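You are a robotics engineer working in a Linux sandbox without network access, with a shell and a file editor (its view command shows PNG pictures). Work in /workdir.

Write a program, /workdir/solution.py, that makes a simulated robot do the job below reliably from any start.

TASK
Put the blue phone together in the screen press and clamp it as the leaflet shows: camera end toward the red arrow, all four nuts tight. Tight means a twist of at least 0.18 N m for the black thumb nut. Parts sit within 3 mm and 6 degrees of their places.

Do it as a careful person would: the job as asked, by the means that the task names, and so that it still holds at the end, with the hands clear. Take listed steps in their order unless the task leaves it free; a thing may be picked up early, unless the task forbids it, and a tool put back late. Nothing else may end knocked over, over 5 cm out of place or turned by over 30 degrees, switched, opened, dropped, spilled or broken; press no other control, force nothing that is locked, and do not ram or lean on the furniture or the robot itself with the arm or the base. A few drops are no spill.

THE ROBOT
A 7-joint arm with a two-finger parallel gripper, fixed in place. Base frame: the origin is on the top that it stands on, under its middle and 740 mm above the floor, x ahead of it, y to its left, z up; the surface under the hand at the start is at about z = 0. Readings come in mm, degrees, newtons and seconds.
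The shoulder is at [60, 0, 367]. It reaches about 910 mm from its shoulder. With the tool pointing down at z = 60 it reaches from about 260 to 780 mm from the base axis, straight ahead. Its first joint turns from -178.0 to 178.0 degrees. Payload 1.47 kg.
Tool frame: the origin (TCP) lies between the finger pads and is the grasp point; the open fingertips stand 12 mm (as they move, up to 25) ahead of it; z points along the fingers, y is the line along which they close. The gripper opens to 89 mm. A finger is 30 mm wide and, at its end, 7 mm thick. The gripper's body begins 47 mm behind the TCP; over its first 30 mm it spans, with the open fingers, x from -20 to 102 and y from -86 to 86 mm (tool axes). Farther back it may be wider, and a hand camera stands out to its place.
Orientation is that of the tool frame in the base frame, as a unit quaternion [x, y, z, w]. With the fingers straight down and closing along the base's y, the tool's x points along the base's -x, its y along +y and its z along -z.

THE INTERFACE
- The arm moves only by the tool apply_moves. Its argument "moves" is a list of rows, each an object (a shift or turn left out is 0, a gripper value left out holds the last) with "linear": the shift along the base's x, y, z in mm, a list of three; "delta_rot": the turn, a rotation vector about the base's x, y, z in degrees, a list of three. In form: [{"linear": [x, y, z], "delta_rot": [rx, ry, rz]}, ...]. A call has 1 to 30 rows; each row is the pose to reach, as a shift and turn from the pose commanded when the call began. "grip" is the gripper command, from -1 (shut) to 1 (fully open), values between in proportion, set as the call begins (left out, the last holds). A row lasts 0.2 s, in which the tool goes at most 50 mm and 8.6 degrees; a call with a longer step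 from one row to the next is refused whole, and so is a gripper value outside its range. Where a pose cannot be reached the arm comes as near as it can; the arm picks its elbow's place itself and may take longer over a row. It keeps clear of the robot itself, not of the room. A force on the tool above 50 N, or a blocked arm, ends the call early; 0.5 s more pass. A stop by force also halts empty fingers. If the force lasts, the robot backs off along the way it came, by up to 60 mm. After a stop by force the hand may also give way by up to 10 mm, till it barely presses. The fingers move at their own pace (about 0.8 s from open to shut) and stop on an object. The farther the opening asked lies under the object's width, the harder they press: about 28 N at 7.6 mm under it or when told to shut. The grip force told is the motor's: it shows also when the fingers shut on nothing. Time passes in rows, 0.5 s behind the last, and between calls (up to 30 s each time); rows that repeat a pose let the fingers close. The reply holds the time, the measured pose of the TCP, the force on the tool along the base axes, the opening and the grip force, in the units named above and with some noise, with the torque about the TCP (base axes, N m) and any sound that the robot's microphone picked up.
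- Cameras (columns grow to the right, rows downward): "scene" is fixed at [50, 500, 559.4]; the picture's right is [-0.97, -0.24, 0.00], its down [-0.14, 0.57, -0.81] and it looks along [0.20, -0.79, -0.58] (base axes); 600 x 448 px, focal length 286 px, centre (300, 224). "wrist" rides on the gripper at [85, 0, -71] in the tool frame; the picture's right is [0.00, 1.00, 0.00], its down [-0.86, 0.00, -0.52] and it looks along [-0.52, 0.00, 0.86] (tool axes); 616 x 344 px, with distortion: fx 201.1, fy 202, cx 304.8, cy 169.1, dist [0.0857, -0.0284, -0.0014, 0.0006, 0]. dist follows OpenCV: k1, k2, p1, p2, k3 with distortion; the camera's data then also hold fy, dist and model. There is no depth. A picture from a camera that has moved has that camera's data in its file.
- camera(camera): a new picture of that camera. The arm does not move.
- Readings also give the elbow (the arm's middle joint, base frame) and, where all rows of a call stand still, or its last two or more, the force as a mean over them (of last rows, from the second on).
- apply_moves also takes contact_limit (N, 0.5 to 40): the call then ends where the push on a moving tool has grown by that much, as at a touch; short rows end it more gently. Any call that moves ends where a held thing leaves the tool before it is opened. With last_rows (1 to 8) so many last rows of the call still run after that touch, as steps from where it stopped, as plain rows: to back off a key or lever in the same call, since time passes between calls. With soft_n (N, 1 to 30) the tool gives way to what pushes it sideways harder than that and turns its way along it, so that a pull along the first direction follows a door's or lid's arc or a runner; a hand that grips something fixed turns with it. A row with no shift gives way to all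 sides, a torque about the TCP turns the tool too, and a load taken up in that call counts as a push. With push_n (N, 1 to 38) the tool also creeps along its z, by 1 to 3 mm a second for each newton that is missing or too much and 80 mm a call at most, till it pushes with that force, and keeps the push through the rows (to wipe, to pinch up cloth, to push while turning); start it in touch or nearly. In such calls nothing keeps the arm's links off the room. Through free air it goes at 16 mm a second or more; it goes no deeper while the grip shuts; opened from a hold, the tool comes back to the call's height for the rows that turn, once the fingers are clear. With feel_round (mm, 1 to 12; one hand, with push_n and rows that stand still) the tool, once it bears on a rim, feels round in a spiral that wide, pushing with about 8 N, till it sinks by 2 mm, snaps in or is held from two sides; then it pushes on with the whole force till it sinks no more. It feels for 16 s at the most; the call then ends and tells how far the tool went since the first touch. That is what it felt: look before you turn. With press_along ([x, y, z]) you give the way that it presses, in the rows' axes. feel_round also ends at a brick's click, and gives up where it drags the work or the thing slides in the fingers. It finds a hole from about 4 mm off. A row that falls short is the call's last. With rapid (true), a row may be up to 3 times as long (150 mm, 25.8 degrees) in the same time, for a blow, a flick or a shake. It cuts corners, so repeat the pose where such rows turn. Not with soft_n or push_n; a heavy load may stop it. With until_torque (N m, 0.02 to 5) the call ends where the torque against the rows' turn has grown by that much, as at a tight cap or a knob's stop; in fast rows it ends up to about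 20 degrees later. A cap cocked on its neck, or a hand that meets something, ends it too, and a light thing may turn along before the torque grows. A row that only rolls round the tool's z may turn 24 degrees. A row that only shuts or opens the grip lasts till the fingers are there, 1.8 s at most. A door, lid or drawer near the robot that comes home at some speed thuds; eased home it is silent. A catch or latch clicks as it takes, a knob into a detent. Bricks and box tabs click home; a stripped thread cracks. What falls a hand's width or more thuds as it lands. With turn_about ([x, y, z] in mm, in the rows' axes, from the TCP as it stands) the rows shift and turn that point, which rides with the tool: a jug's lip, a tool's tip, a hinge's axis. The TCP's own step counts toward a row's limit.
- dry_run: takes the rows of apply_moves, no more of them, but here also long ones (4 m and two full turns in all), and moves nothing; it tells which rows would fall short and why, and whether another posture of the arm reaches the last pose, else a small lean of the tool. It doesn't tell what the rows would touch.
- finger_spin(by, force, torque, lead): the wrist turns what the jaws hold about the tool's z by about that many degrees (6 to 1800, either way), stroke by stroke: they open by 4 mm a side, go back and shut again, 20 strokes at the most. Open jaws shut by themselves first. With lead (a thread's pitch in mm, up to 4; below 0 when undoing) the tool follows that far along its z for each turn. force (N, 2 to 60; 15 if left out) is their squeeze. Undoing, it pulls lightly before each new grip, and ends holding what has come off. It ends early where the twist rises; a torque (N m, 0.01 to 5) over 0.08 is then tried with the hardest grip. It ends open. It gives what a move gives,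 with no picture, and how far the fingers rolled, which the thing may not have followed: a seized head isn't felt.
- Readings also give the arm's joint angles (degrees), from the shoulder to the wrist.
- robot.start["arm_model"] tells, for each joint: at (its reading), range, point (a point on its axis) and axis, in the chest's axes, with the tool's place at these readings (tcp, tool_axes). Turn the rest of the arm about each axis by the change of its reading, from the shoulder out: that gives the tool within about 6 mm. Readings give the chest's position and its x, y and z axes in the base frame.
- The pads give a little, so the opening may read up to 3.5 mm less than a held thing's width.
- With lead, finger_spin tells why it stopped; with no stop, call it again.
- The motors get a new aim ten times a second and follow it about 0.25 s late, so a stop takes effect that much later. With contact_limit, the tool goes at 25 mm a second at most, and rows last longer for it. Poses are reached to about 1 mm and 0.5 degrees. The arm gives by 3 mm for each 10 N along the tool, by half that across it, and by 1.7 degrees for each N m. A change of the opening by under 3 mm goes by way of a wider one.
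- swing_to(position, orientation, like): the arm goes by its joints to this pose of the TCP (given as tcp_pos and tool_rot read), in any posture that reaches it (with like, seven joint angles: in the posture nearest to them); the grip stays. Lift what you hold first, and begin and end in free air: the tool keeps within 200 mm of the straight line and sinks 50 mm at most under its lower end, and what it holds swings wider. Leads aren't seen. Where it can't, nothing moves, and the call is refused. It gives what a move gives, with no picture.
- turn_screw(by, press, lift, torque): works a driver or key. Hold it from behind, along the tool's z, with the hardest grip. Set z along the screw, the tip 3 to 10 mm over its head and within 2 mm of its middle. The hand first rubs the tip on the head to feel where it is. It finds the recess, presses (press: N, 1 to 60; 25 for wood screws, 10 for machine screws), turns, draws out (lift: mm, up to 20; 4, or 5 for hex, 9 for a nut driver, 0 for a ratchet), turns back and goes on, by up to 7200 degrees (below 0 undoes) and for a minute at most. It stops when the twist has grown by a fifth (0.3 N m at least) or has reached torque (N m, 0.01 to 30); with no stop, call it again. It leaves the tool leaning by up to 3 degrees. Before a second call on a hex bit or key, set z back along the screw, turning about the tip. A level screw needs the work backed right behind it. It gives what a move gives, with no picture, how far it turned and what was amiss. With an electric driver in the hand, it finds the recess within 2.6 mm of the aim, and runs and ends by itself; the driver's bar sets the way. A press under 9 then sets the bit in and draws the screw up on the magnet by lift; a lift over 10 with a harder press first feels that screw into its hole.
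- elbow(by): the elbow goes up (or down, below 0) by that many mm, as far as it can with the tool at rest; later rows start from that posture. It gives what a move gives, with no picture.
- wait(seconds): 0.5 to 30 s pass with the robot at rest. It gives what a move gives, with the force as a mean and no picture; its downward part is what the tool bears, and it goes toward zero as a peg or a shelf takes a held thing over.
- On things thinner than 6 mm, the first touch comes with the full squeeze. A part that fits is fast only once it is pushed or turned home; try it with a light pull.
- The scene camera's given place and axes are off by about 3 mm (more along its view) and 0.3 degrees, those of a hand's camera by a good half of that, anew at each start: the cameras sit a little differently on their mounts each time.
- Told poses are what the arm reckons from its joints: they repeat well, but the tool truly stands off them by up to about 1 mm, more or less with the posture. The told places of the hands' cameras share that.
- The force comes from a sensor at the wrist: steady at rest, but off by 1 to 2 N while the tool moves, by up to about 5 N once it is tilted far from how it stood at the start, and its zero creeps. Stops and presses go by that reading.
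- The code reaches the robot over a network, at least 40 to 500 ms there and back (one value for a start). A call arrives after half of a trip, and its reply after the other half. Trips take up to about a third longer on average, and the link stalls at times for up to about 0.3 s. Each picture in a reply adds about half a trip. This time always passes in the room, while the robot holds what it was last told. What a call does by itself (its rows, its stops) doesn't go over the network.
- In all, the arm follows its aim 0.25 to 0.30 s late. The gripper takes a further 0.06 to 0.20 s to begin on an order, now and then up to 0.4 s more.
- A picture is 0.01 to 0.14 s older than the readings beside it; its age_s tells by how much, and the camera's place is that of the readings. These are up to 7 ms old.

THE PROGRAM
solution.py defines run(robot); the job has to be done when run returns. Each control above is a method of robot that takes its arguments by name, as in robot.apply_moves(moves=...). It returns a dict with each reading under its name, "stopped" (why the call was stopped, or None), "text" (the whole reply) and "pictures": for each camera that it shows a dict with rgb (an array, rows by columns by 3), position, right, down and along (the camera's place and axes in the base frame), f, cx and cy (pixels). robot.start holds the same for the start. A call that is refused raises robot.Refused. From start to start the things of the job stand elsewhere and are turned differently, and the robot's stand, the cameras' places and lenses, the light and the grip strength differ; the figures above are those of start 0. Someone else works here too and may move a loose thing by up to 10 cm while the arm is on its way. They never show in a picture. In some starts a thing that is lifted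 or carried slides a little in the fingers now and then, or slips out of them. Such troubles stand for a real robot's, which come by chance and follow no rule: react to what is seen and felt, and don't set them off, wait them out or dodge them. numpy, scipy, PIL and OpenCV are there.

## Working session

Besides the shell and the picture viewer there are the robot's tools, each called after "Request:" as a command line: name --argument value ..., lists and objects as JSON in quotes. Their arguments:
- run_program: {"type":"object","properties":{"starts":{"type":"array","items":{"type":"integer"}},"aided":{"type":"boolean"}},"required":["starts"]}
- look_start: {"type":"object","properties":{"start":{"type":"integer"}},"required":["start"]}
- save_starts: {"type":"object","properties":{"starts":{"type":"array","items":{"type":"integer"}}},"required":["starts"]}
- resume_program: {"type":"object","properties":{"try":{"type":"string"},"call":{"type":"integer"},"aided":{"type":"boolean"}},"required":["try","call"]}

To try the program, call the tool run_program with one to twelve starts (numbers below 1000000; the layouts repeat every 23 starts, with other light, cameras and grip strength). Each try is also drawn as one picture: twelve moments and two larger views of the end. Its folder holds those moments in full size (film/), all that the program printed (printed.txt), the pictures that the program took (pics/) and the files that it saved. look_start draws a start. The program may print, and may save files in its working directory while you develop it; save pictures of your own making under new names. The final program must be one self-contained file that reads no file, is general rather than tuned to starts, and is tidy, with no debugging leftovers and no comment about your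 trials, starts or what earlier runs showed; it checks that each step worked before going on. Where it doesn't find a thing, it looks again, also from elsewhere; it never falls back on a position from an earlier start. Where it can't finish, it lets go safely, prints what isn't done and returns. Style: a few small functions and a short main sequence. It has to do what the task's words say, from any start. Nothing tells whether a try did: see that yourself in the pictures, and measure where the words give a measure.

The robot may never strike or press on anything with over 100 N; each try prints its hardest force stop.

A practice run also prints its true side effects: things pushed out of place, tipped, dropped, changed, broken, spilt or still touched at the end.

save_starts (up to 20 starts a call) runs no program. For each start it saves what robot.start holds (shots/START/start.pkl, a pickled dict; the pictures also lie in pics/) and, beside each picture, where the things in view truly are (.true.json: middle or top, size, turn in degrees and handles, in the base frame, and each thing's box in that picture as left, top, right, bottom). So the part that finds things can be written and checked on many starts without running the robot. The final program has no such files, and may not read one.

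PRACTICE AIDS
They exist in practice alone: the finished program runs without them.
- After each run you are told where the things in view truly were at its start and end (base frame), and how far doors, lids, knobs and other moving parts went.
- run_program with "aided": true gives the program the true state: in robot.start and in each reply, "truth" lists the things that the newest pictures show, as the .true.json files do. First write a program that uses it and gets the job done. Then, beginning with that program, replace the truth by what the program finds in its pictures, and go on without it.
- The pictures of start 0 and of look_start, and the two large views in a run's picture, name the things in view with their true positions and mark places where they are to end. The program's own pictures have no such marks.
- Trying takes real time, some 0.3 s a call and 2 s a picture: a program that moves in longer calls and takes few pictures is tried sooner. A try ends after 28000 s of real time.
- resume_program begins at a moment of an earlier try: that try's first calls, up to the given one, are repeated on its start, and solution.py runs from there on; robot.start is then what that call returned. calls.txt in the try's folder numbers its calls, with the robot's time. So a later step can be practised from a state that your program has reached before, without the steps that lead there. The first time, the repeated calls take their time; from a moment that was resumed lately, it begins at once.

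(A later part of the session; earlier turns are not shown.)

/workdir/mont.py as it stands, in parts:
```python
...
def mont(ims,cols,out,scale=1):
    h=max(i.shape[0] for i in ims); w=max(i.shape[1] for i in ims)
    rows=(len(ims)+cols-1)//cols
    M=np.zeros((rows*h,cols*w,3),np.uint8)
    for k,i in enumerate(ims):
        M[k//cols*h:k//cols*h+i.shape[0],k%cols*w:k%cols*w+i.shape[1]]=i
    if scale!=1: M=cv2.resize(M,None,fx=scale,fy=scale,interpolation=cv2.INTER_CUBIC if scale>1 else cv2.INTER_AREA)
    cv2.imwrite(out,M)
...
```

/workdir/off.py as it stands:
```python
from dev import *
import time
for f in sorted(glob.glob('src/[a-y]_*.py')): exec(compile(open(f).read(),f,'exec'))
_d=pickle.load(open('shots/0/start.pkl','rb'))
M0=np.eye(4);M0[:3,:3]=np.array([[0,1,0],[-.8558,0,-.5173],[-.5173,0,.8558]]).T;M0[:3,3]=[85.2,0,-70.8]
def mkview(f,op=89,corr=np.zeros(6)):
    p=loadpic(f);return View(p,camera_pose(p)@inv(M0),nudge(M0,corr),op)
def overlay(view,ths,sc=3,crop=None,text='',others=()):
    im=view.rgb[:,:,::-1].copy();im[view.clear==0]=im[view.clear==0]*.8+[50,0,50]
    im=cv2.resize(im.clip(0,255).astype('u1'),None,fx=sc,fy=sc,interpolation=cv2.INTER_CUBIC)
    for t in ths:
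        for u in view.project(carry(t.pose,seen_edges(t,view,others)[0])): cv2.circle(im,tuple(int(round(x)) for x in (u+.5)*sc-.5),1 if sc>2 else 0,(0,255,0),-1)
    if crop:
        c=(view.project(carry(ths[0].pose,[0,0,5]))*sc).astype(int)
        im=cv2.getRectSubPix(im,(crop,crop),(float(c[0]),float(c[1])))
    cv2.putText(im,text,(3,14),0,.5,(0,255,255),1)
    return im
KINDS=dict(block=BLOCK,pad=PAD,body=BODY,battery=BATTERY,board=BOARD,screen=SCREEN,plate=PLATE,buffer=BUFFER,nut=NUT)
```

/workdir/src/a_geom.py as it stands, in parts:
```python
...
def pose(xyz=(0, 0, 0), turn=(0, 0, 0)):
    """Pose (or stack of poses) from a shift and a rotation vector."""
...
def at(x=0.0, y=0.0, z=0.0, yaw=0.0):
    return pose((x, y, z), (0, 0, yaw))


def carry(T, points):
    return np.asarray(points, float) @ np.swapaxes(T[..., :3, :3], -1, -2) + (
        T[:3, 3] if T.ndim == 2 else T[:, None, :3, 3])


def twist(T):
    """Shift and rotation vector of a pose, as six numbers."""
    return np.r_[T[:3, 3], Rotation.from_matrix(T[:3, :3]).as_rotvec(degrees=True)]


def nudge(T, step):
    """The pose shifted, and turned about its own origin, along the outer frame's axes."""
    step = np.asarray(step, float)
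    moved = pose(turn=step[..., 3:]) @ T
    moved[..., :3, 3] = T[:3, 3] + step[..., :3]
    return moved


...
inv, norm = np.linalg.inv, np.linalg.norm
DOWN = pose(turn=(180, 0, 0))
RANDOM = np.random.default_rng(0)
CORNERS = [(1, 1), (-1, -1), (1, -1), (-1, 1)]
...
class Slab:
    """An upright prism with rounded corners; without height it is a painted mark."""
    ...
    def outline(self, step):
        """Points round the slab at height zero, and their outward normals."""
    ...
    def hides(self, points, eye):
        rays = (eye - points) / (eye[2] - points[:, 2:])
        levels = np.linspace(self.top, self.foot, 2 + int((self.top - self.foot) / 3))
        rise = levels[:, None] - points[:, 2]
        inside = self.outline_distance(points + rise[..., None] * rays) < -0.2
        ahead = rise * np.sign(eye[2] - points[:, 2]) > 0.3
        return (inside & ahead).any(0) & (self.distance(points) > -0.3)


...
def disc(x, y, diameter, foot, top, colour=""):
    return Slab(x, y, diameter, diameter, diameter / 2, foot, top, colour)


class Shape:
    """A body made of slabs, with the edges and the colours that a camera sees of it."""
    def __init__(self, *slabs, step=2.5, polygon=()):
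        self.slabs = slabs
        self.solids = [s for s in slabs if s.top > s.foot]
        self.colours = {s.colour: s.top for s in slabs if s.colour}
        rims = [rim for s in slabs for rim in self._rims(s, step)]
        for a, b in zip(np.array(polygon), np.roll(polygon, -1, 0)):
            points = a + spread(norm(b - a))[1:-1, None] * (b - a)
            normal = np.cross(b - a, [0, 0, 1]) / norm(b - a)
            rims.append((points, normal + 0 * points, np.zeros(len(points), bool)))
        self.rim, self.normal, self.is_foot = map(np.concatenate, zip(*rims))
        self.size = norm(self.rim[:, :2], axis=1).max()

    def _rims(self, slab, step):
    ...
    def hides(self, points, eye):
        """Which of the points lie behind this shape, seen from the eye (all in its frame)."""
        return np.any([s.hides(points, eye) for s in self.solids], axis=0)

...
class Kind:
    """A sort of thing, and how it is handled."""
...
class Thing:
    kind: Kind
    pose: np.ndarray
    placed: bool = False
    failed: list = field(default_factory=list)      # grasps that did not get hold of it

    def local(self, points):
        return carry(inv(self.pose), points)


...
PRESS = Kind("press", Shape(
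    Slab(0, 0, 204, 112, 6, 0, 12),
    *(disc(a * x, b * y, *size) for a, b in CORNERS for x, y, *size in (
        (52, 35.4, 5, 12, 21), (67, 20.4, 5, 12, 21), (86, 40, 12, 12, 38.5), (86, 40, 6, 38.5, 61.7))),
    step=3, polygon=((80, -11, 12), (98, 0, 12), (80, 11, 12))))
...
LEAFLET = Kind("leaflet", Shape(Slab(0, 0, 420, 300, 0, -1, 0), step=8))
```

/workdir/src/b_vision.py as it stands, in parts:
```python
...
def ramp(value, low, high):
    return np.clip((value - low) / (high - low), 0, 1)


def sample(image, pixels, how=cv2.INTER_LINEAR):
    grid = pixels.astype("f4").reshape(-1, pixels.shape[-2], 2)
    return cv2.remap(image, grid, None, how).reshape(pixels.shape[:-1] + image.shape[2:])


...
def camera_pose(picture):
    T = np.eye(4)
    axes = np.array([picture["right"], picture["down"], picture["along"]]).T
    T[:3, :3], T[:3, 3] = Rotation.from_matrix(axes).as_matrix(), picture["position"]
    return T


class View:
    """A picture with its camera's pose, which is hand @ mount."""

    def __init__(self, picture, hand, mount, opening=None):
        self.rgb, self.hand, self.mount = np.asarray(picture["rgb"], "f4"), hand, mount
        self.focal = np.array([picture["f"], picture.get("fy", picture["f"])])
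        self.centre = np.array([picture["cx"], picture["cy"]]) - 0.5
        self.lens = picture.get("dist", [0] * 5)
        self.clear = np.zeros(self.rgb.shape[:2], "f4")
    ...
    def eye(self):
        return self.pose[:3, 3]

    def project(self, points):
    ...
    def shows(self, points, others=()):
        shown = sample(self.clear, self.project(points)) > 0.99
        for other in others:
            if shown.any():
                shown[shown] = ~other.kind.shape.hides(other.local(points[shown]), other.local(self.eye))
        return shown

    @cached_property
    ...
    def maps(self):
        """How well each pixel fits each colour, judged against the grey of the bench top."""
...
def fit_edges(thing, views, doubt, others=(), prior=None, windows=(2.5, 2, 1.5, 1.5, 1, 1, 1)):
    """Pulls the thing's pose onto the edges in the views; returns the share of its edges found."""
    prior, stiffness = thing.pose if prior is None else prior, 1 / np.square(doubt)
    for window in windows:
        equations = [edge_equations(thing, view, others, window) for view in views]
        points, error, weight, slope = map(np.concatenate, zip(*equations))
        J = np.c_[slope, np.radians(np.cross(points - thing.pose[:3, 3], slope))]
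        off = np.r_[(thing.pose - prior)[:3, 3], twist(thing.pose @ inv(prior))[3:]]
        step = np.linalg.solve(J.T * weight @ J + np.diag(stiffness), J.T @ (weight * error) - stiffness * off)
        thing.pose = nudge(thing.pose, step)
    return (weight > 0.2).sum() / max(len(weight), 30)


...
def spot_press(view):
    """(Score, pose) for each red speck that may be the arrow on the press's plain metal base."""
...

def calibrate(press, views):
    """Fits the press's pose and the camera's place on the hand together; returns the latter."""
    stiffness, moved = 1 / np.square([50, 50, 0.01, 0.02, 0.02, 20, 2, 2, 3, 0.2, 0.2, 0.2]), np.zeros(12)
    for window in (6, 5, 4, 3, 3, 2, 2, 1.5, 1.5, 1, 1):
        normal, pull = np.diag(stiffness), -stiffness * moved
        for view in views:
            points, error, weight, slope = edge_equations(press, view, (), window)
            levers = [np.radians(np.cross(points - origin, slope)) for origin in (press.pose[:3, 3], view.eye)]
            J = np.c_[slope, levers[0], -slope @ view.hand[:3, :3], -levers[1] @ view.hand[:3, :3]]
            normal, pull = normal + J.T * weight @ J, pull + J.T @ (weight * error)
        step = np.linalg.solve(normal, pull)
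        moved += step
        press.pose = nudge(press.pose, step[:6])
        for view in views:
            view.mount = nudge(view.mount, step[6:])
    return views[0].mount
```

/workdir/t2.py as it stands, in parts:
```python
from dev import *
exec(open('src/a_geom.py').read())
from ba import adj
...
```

View /workdir/tmp/a.png

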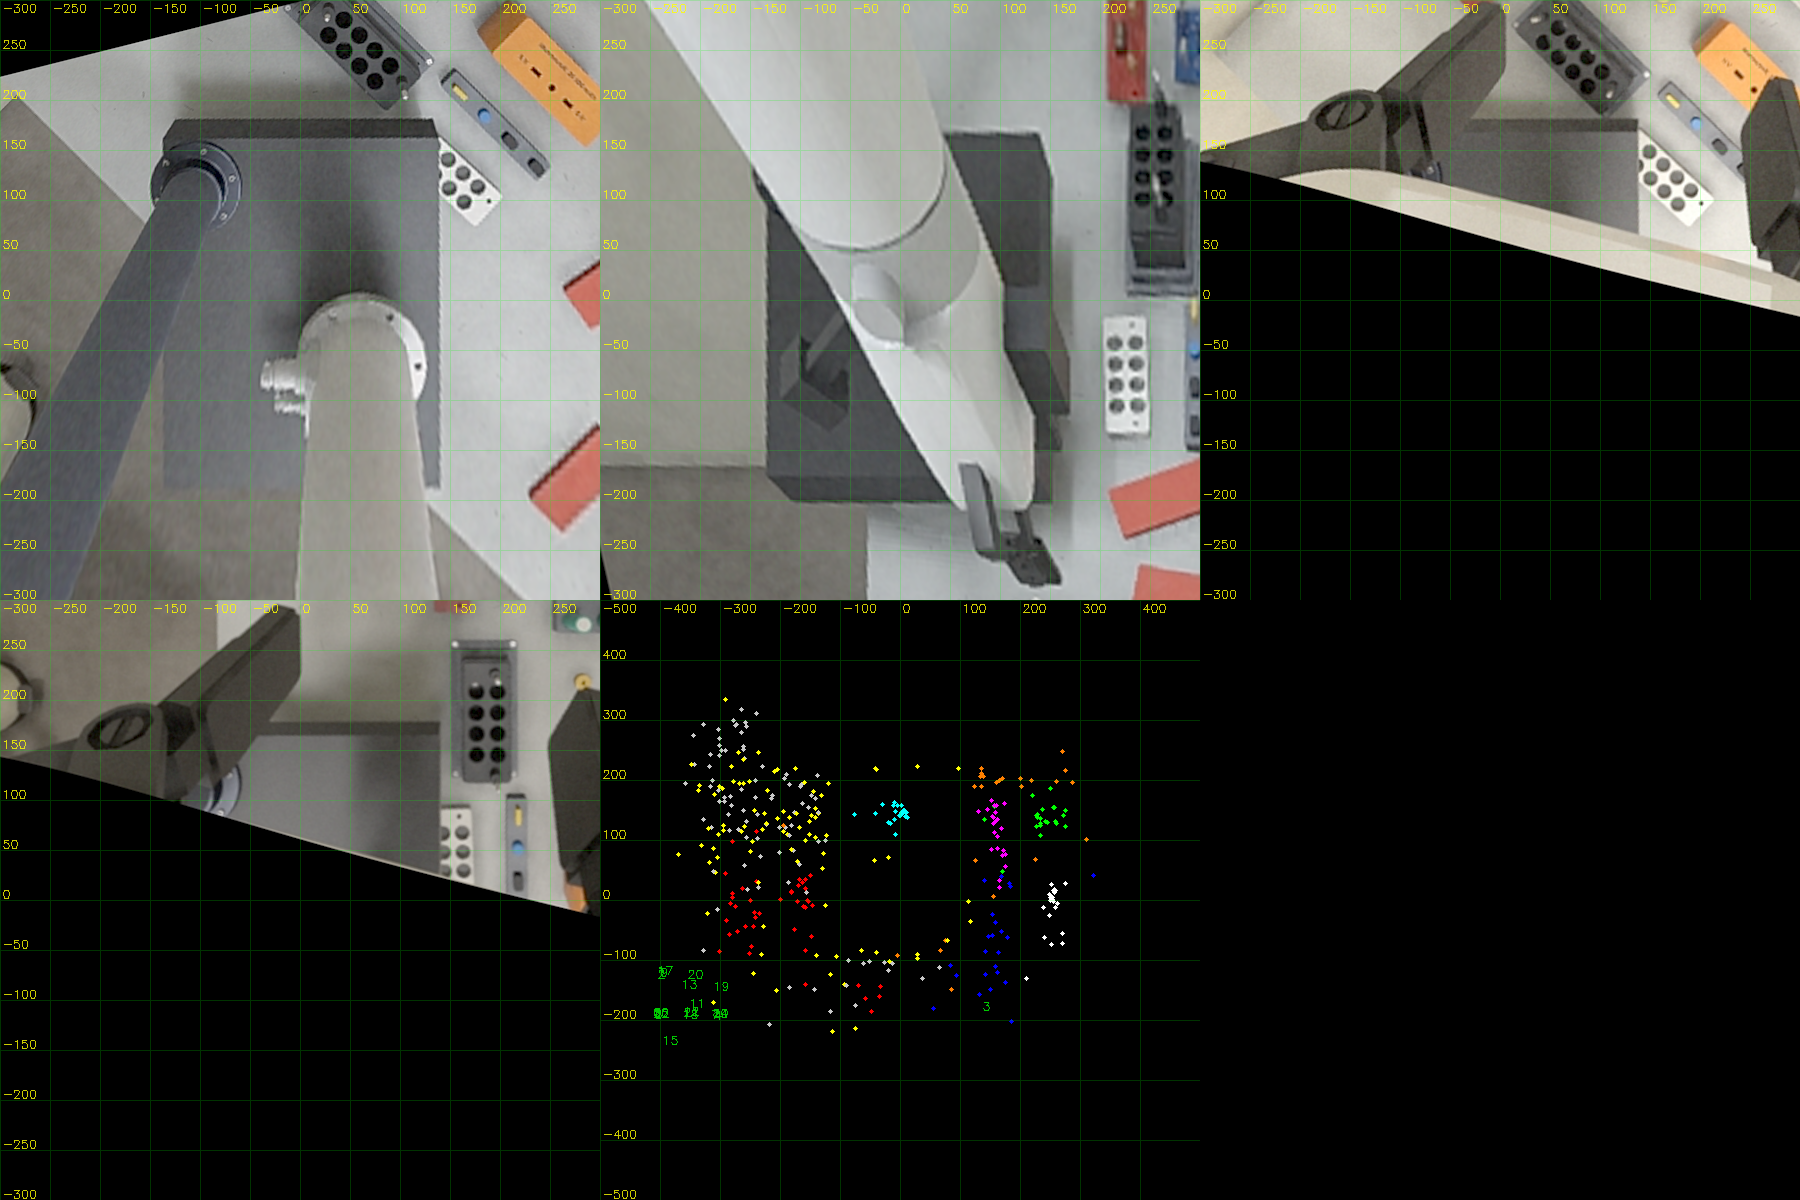

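```bash
cd /workdir && cat > src/c_arm.py <<'EOF'


# ---------------------------------------------------------------- the arm

class Setback(Exception):
    """A step did not work out; it may be tried again after a fresh look."""


def to_polar(hand):
    """Radius and azimuth about the first joint, height, roll of the wrist, and two angles of lean."""
    x, y, _ = hand[:3, 3] - SHOULDER
    azimuth = np.degrees(np.arctan2(y, x))
    turn = Rotation.from_matrix((at(yaw=-azimuth) @ hand @ DOWN)[:3, :3])
    return np.r_[np.hypot(x, y), azimuth, hand[2, 3], turn.as_euler("zyx", degrees=True)]


def from_polar(polar):
    polar = np.asarray(polar, float)
    turn = Rotation.from_euler("zyx", polar[..., 3:], degrees=True).as_rotvec(degrees=True)
    return pose(SHOULDER * [1, 1, 0], polar[..., 1:2] * UP) @ pose(polar[..., :3] * [1, 0, 1], turn) @ DOWN


def line(start, goal, step):
    """Poses along the straight way, at most one step apart."""
    change = between(start, goal)
    count = int(max(norm(change[:3]) / step, norm(change[3:]) / 7)) + 1
    return nudge(start, np.linspace(0, 1, count + 1)[1:, None] * change)


def arc(start, goal, step):
    """Poses along the way round the first joint, which keeps the wrist within its range."""
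    a, b = to_polar(start), to_polar(goal)
    change = b - a
    length = norm(change[:3] * [1, np.radians(max(a[0], b[0])), 1])
    turn = abs(change[1] + change[3]) + norm(change[4:]) + 0.7 * abs(change[1])
    return from_polar(np.linspace(a, b, int(max(length, 5 * turn) / step) + 2)[1:])


def wrist_of(hands):
    """Where the arm's wrist lies for these poses of the hand."""
    axis = hands[..., :3, 2]
    flange = hands[..., :3, 3] - 247 * axis
    back = np.cross(axis, np.cross(SHOULDER - flange, axis))
    return flange + 76 * back / norm(back, axis=-1, keepdims=True)


def in_reach(hands):
    out = wrist_of(hands) - SHOULDER
    facing = (out[..., :2] * hands[..., :2, 0]).sum(-1) / norm(out[..., :2], axis=-1) / norm(hands[..., :2, 0], axis=-1)
    return (norm(out, axis=-1) < 644) & (norm(out, axis=-1) > 125) & (facing > np.cos(np.radians(160)))


class Arm:
    """The robot's controls in terms of poses."""

    def __init__(self, robot):
        self.robot, self.load, self.hold = robot, None, None      # the thing held, and its pose in the hand
        self.note(robot.start)
        self.mount = inv(self.hand) @ camera_pose(robot.start["pictures"]["wrist"])

    def note(self, reply, aim=None):
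        self.hand = pose(reply["tcp_pos"], Rotation.from_quat(reply["tool_rot"]).as_rotvec(degrees=True))
        self.opening, self.force, self.stopped = reply["opening"], np.array(reply["wrist_force"]), reply["stopped"]
        self.aim = self.hand if aim is None or self.stopped or "commanded pose" in reply["text"] else aim
        if self.load:
            self.load.pose = self.hand @ self.hold

    def rows(self, poses):
        changes = [between(self.aim, goal).tolist() for goal in poses]
        return [{"linear": change[:3], "delta_rot": change[3:]} for change in changes]

    def can_follow(self, poses):
        return self.robot.dry_run(moves=self.rows(poses))["text"].startswith("every row is in reach")

    def follow(self, poses, **options):
        """Goes through the poses; returns whether it got to the end."""
        for k in range(0, len(poses), 30):
            part = poses[k:k + 30]
            self.note(self.robot.apply_moves(moves=self.rows(part), **options), part[-1])
            if self.stopped or norm(between(self.hand, part[-1])) > 4:
                return False
        return True

    def move(self, goal, step=20, **options):
        return self.follow(line(self.aim, goal, step), **options)

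    def settle(self, goal, within=(0.35, 0.35, 0.35)):
        """Goes to a pose nearby, and again until the hand reads close to it along each of its axes."""
        for attempt in range(8):
            if (abs(carry(inv(goal), self.hand[:3, 3])) < within).all():
                return
            self.move(goal @ at(z=0.05 * (-1) ** attempt))

    def set_fingers(self, opening):
        self.follow([self.aim] * 3, grip=float(np.clip(opening / 44.5 - 1, -1, 1)))

    def look(self):
        picture = self.robot.camera(camera="wrist")["pictures"]["wrist"]
        return View(picture, self.hand, self.mount, self.opening)
EOF
python3 - <<'EOF'
import re
s=open('src/a_geom.py').read()
s=s.replace('''def twist(T):
    """Shift and rotation vector of a pose, as six numbers."""
    return np.r_[T[:3, 3], Rotation.from_matrix(T[:3, :3]).as_rotvec(degrees=True)]
''','''def between(start, goal):
    """The shift and rotation vector, six numbers, that nudge one pose into the other."""
    turn = Rotation.from_matrix(goal[:3, :3] @ start[:3, :3].T)
    return np.r_[(goal - start)[:3, 3], turn.as_rotvec(degrees=True)]
''')
s=s.replace('''DOWN = pose(turn=(180, 0, 0))
''','''UP = np.array([0.0, 0.0, 1.0])
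DOWN = pose(turn=(180, 0, 0))
SHOULDER = np.array([60.0, 0.0, 367.0])
''')
s+='''STAND = Kind("robot's stand", Shape(
    Slab(0, 32, 282, 368, 0, 0, 101), disc(60, 0, 135, 101, 440), disc(-105, 165, 70, 101, 900), step=50))
'''
s=s.replace("2 + int((self.top - self.foot) / 3))","min(10, 2 + int((self.top - self.foot) / 3)))")
open('src/a_geom.py','w').write(s)
s=open('src/b_vision.py').read()
s=s.replace('''        off = np.r_[(thing.pose - prior)[:3, 3], twist(thing.pose @ inv(prior))[3:]]
''','''        off = between(prior, thing.pose)
''')
s=s.replace('''        shown = sample(self.clear, self.project(points)) > 0.99
        for other in others:
            if shown.any():
                shown[shown] = ~other.kind.shape.hides(other.local(points[shown]), other.local(self.eye))
        return shown
''','''        shown = sample(self.clear, self.project(points)) > 0.99
        shown[shown] = in_sight(points[shown], self.eye, others)
        return shown
''')
s=s.replace('''class View:''','''def in_sight(points, eye, others):
    """Which of the points none of the other things hides from the eye."""
    shown, rays = np.ones(len(points), bool), (points - eye) / norm(points - eye, axis=1, keepdims=True)
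    for other in others:
        shape, offset = other.kind.shape, other.pose[:3, 3] - eye
        near = shown & (offset @ offset - (rays @ offset) ** 2 < shape.extent ** 2)
        if near.any():
            shown[near] = ~shape.hides(other.local(points[near]), other.local(eye))
    return shown


class View:''')
open('src/b_vision.py','w').write(s)
s=open('src/a_geom.py').read()
s=s.replace("        self.size = norm(self.rim[:, :2], axis=1).max()\n","        self.size, self.extent = norm(self.rim[:, :2], axis=1).max(), norm(self.rim, axis=1).max()\n")
open('src/a_geom.py','w').write(s)
s=open('off.py').read()
s=s.replace("_d=pickle","def twist(T): return between(np.eye(4),T)\n_d=pickle")
open('off.py','w').write(s)
EOF
cat > t4.py <<'EOF'
from off import *
def leaflets(press,views):
    sheet=LEAFLET.shape.slabs[0]
    rim,out=sheet.outline(20)
    xs,ys=np.meshgrid(np.arange(-800,400,5.),np.arange(120,400,4.))
    poses=press.pose@pose(np.c_[xs.ravel(),ys.ravel(),0*xs.ravel()])@pose(turn=(60,0,0))@at(y=150)
    tot=np.zeros(len(poses));cnt=np.zeros(len(poses))
    for v in views:
        px=[v.project(carry(poses,rim+k*out)) for k in (-7,0,8,20)]
        ok=(sample(v.clear,px[0])>.99)&(sample(v.clear,px[3])>.99)
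        e=[sample(v.maps['edge'],p) for p in px]
        tot+=(ok*(e[1]-(e[0]+e[2]+e[3])/2)).sum(1);cnt+=ok.sum(1)
    return (tot/(cnt+30)).reshape(xs.shape),poses
ims=[]
for s in (23,24,25):
    V=[mkview(f) for f in sorted(glob.glob(f'runs/006_start{s}/pics/*_wrist.png'))]
    press=Thing(PRESS,max((c for v in V for c in spot_press(v)),key=lambda t:t[0])[1])
    t=time.time();sc,poses=leaflets(press,V);print(time.time()-t,sc.max(),twist(inv(press.pose)@poses[sc.argmax()]@at(y=-150)))
    ims.append(cv2.resize(cv2.applyColorMap((ramp(sc,-.15,.15)*255).astype('u1'),2),(616,344)))
    ims.append(overlay(V[3],[Thing(LEAFLET,poses[sc.argmax()])],sc=1))
    ims.append(cv2.cvtColor((V[3].maps['edge']*255).astype('u1'),8))
    ims.append(cv2.cvtColor((V[3].maps['bare']*255).astype('u1'),8))
mont(ims,4,'tmp/a.png',.8)
EOF
python3 t4.py
```

```text
2.0597167015075684 0.12388142291456461 [-610.  236.    0.   60.    0.    0.]
1.9385008811950684 0.015484118968053582 [ 30. 224.   0.  60.   0.   0.]
1.8010179996490479 0.053898968983217665 [-610.  236.    0.   60.    0.    0.]
```

View /workdir/tmp/a.png

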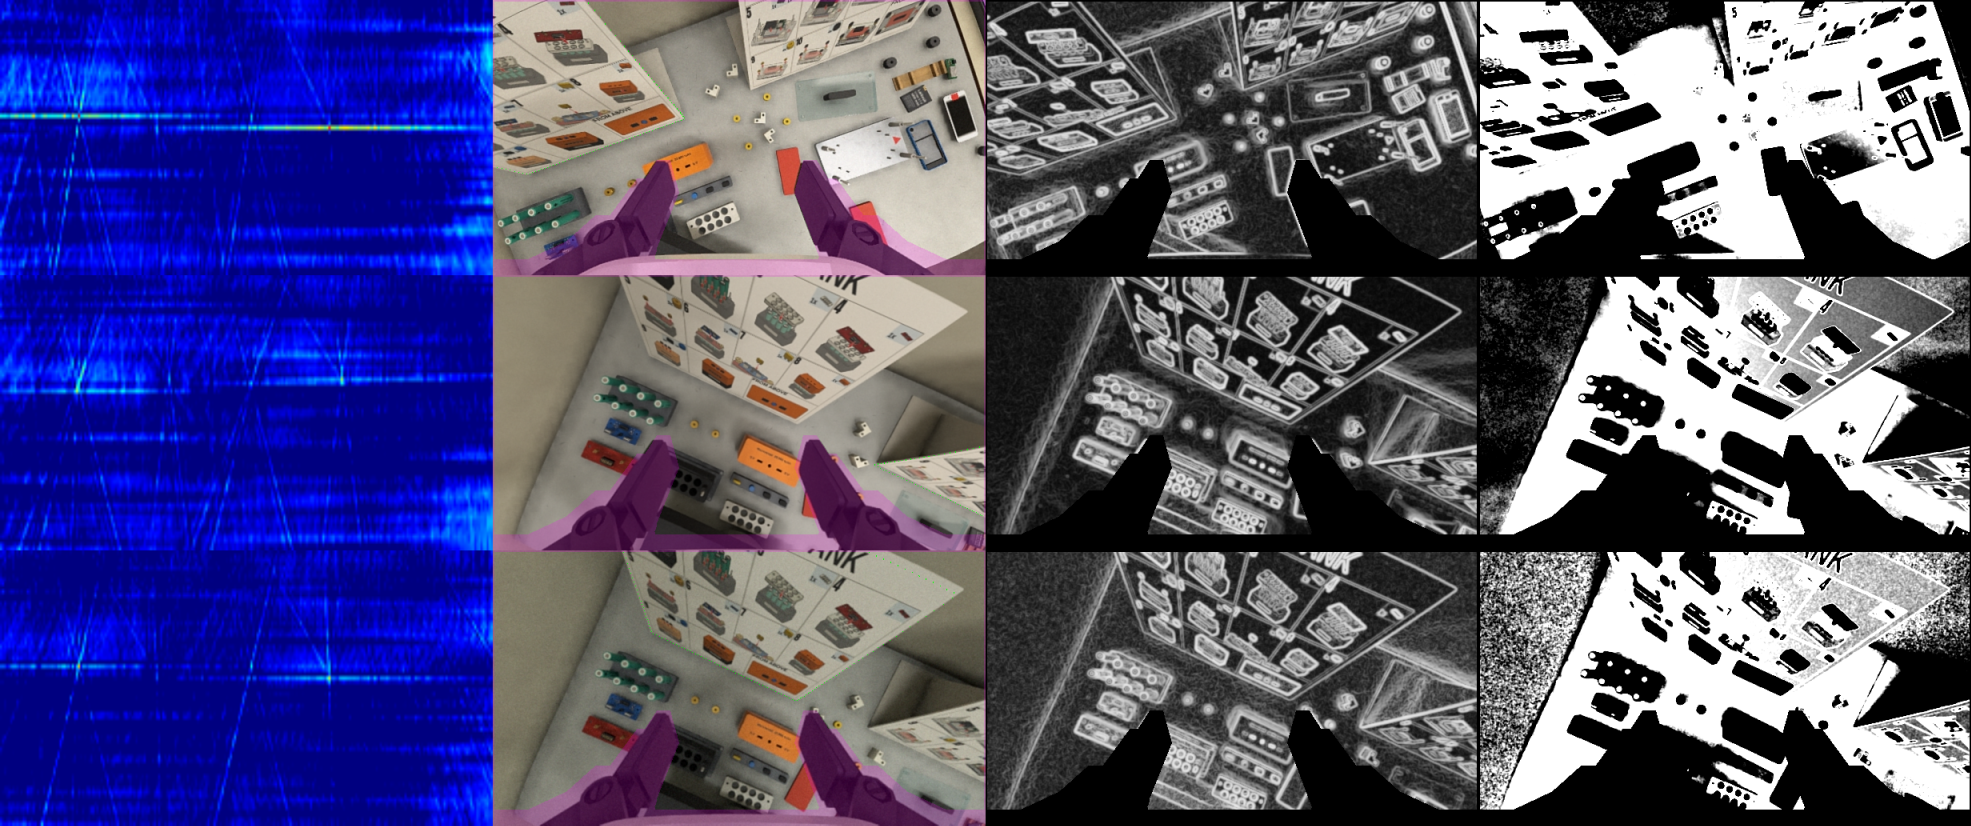

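```bash
cd /workdir && python3 - <<'EOF'
s=open('src/b_vision.py').read()
s=s.replace('''def calibrate(''','''def spot_leaflets(press, views):
    """The leaflets propped up behind the press: busy sheets with a sharp outline and a plain surround."""
    rim, out = LEAFLET.shape.slabs[0].outline(24)
    feet = np.array(list(product(range(-800, 400, 5), range(120, 400, 4), [0])))
    poses = press.pose @ pose(feet, (60, 0, 0)) @ at(y=150)
    total, count = 0, 30
    for view in views:
        face, edge, near, far = (view.project(carry(poses, ring))
                                 for ring in (0.8 * rim, rim, rim + 7 * out, rim + 20 * out))
        shown = (sample(view.clear, edge) > 0.99) & (sample(view.clear, far) > 0.99)
        score = [sample(view.maps["edge"], ring) * shown for ring in (face, edge, near, far)]
        total, count = total + np.sum(score, 2).T @ [0.3, 1, -0.9, -0.4], count + shown.sum(1)
    score = total / count
    for _ in range(2):
        leaflet = Thing(LEAFLET, poses[score.argmax()], sureness=score.max())
        fit_edges(leaflet, views, [8, 8, 0.3, 0.1, 0.1, 1], windows=(4, 3, 2, 2))
        yield leaflet
        score[abs(feet[:, 0] - feet[score.argmax(), 0]) < 440] = -1


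def calibrate(''')
open('src/b_vision.py','w').write(s)
s=open('src/a_geom.py').read()
s=s.replace("    placed: bool = False\n","    sureness: float = 0\n    placed: bool = False\n")
open('src/a_geom.py','w').write(s)
EOF
cat > t4.py <<'EOF'
from off import *
for s in (23,24,25):
    V=[mkview(f) for f in sorted(glob.glob(f'runs/006_start{s}/pics/*_wrist.png'))]
    press=Thing(PRESS,max((c for v in V for c in spot_press(v)),key=lambda t:t[0])[1])
    for l in spot_leaflets(press,V): print(s,l.sureness,twist(inv(press.pose)@l.pose@at(y=-150)))
EOF
python3 t4.py; grep -h "down want\|feel\|spin" runs/008_start11/printed.txt runs/009_start11/printed.txt | cut -c1-330 | head -30
```

```text
23 0.271647047996521 [-610.21  236.31    0.19   60.      0.25    0.19]
23 0.24946434582982743 [  0.08 248.13   0.68  59.96   0.01   0.12]
24 0.18607526747385658 [-614.92  235.35    0.19   60.      0.25    0.4 ]
24 0.1696773403752459 [ 30.41 224.38   0.45  60.12  -0.04  -0.64]
25 0.2322340111673614 [-611.3   236.03    0.55   60.11    0.1     0.03]
25 0.19370855612257507 [ -0.51 248.65   1.8   59.84   0.14   0.12]
down want 40.8 58.5 [268.3, -412.6, 44.7] F [0.0, 1.0, 0.5] M [0.08, -0.01, -0.02] op 28.1 22.0 ["stopped in row 7: the force on the tool changed by as much as was asked; the commanded pose now lies on the row's line, as far along as the tool got"]
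feel 67.8 [268.5, -411.9, 43.4] F [0.1, -0.6, 0.1] M [0.09, 0.0, 0.0] op 28.1 21.4 ['stopped in row 3: it sank and bears again, or is held from two sides; the commanded pose is now the measured one']
down want 40.8 95.2 [268.4, -297.3, 42.6] F [0.1, -3.1, 0.1] M [0.01, 0.06, 0.02] op 28.1 21.6 ["stopped in row 9: the force on the tool changed by as much as was asked; the commanded pose now lies on the row's line, as far along as the tool got"]
down want 40.8 119.7 [213.6, -413.2, 53.5] F [0.2, -0.6, 0.2] M [0.08, 0.01, 0.01] op 28.1 21.2 ["stops so far: 1, the hardest at 50 N\nstopped in row 3: the force on the tool changed by as much as was asked; the commanded pose now lies on the row's line, as far along as the tool got"]
feel 137.0 [214.8, -411.0, 51.5] F [-1.4, 2.0, 8.2] M [0.1, 0.08, 0.07] op 28.1 22.0 ['stops so far: 1, the hardest at 50 N']
down want 40.8 172.3 [214.1, -294.8, 46.9] F [-0.6, -0.4, 0.3] M [0.08, 0.03, 0.0] op 19.8 0.0 ["stops so far: 4, the hardest at 65 N\nstopped in row 7: the force on the tool changed by as much as was asked; the commanded pose now lies on the row's line, as far along as the tool got"]
feel 175.8 [212.6, -295.2, 37.8] F [-0.3, -0.5, 0.7] M [0.1, 0.01, -0.01] op 19.8 0.5 ['stops so far: 4, the hardest at 65 N\nstopped in row 3: it sank and bears again, or is held from two sides; the commanded pose is now the measured one']
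down want 32.9 204.1 [240.9, -354.5, 36.0] F [0.1, -0.4, 0.2] M [0.09, 0.02, 0.0] op 48.6 0.1 ["stops so far: 4, the hardest at 65 N\nstopped in row 14: the force on the tool changed by as much as was asked; the commanded pose now lies on the row's line, as far along as the tool got"]
feel 221.2 [242.1, -359.2, 36.0] F [0.4, 2.6, 7.3] M [0.09, -0.02, 0.02] op 48.6 0.6 ['stops so far: 4, the hardest at 65 N']
down want 41.4 246.8 [241.2, -355.1, 54.3] F [-0.2, -0.8, 0.2] M [0.15, 0.03, 0.01] op 57.4 20.5 ["stops so far: 4, the hardest at 65 N\nstopped in row 5: the force on the tool changed by as much as was asked; the commanded pose now lies on the row's line, as far along as the tool got"]
feel 253.3 [239.3, -353.9, 39.3] F [0.1, -1.0, 1.1] M [0.09, 0.0, 0.03] op 57.4 19.7 ['stops so far: 4, the hardest at 65 N\nstopped in row 3: it sank and bears again, or is held from two sides; the commanded pose is now the measured one']
down want 49.2 276.6 [241.5, -341.9, 46.1] F [0.4, -0.7, -0.3] M [0.1, 0.04, 0.0] op 46.0 22.3 ['stops so far: 4, the hardest at 65 N']
down want 48.5 300.6 [240.5, -394.1, 47.6] F [0.2, -0.6, -0.5] M [0.1, 0.01, 0.0] op 42.9 0.0 ["stops so far: 4, the hardest at 65 N\nstopped in row 7: the force on the tool changed by as much as was asked; the commanded pose now lies on the row's line, as far along as the tool got"]
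down want 22.4 27.1 [111.1, -354.3, 21.5] F [0.2, -0.1, 0.6] M [0.05, 0.05, 0.0] op 56.6 22.3 ["stopped in row 7: the force on the tool changed by as much as was asked; the commanded pose now lies on the row's line, as far along as the tool got"]
down want 77.5 52.8 [240.4, -354.5, 77.8] F [0.1, -0.2, -1.9] M [0.04, 0.01, 0.01] op 16.0 16.3 ["stopped in row 17: the force on the tool changed by as much as was asked; the commanded pose now lies on the row's line, as far along as the tool got"]
down want 71.0 77.0 [280.4, -440.5, 73.3] F [0.4, -0.1, 0.7] M [0.07, 0.04, 0.01] op 17.9 20.7 ["stopped in row 14: the force on the tool changed by as much as was asked; the commanded pose now lies on the row's line, as far along as the tool got"]
feel 87.2 [282.0, -440.7, 71.7] F [-0.5, -0.6, 0.4] M [0.03, 0.05, 0.0] op 17.9 20.8 ['stopped in row 3: it sank and bears again, or is held from two sides; the commanded pose is now the measured one']
down want 71.0 113.1 [200.5, -269.2, 72.5] F [0.2, -0.6, 1.1] M [0.09, 0.04, 0.01] op 17.9 19.4 ["stopped in row 14: the force on the tool changed by as much as was asked; the commanded pose now lies on the row's line, as far along as the tool got"]
down want 85.9 139.2 [281.2, -441.0, 89.6] F [0.1, -0.2, -0.1] M [0.09, 0.04, 0.0] op 25.8 22.0 ["stopped in row 5: the force on the tool changed by as much as was asked; the commanded pose now lies on the row's line, as far along as the tool got"]
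spin 203.1 [280.7, -440.7, 87.4] F [0.0, -0.5, -0.1] M [0.07, 0.0, 0.0] op 38.8 0.0 ['fingers rolled: 1070.0\nstrokes: 7']
spin 263.1 [280.9, -441.0, 84.8] F [0.0, -0.9, -0.1] M [0.14, -0.01, 0.0] op 38.8 0.1 ['fingers rolled: 900.0\nstrokes: 6']
spin 305.5 [280.5, -440.3, 83.6] F [0.3, -0.5, -0.5] M [0.1, 0.04, 0.01] op 38.8 0.1 ['fingers rolled: 207.0\nstrokes: 5\nstopped: the twist at the wrist rose to the torque asked for']
spin 317.3 [280.8, -440.3, 83.5] F [0.1, -0.6, -0.2] M [0.09, 0.02, 0.0] op 38.8 0.0 ['fingers rolled: 1.0\nstrokes: 2\nstopped: the twist at the wrist rose to the torque asked for']
```

```bash
cd /workdir && ls src && wc -l src/* && grep -n "def \|^class " src/c_arm.py
```

```text
a_geom.py
b_vision.py
c_arm.py
  275 src/a_geom.py
  331 src/b_vision.py
   99 src/c_arm.py
  705 total
5:class Setback(Exception):
9:def to_polar(hand):
17:def from_polar(polar):
23:def line(start, goal, step):
30:def arc(start, goal, step):
39:def wrist_of(hands):
47:def in_reach(hands):
53:class Arm:
56:    def __init__(self, robot):
61:    def note(self, reply, aim=None):
68:    def rows(self, poses):
72:    def can_follow(self, poses):
75:    def follow(self, poses, **options):
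84:    def move(self, goal, step=20, **options):
87:    def settle(self, goal, within=(0.35, 0.35, 0.35)):
94:    def set_fingers(self, opening):
97:    def look(self):
```

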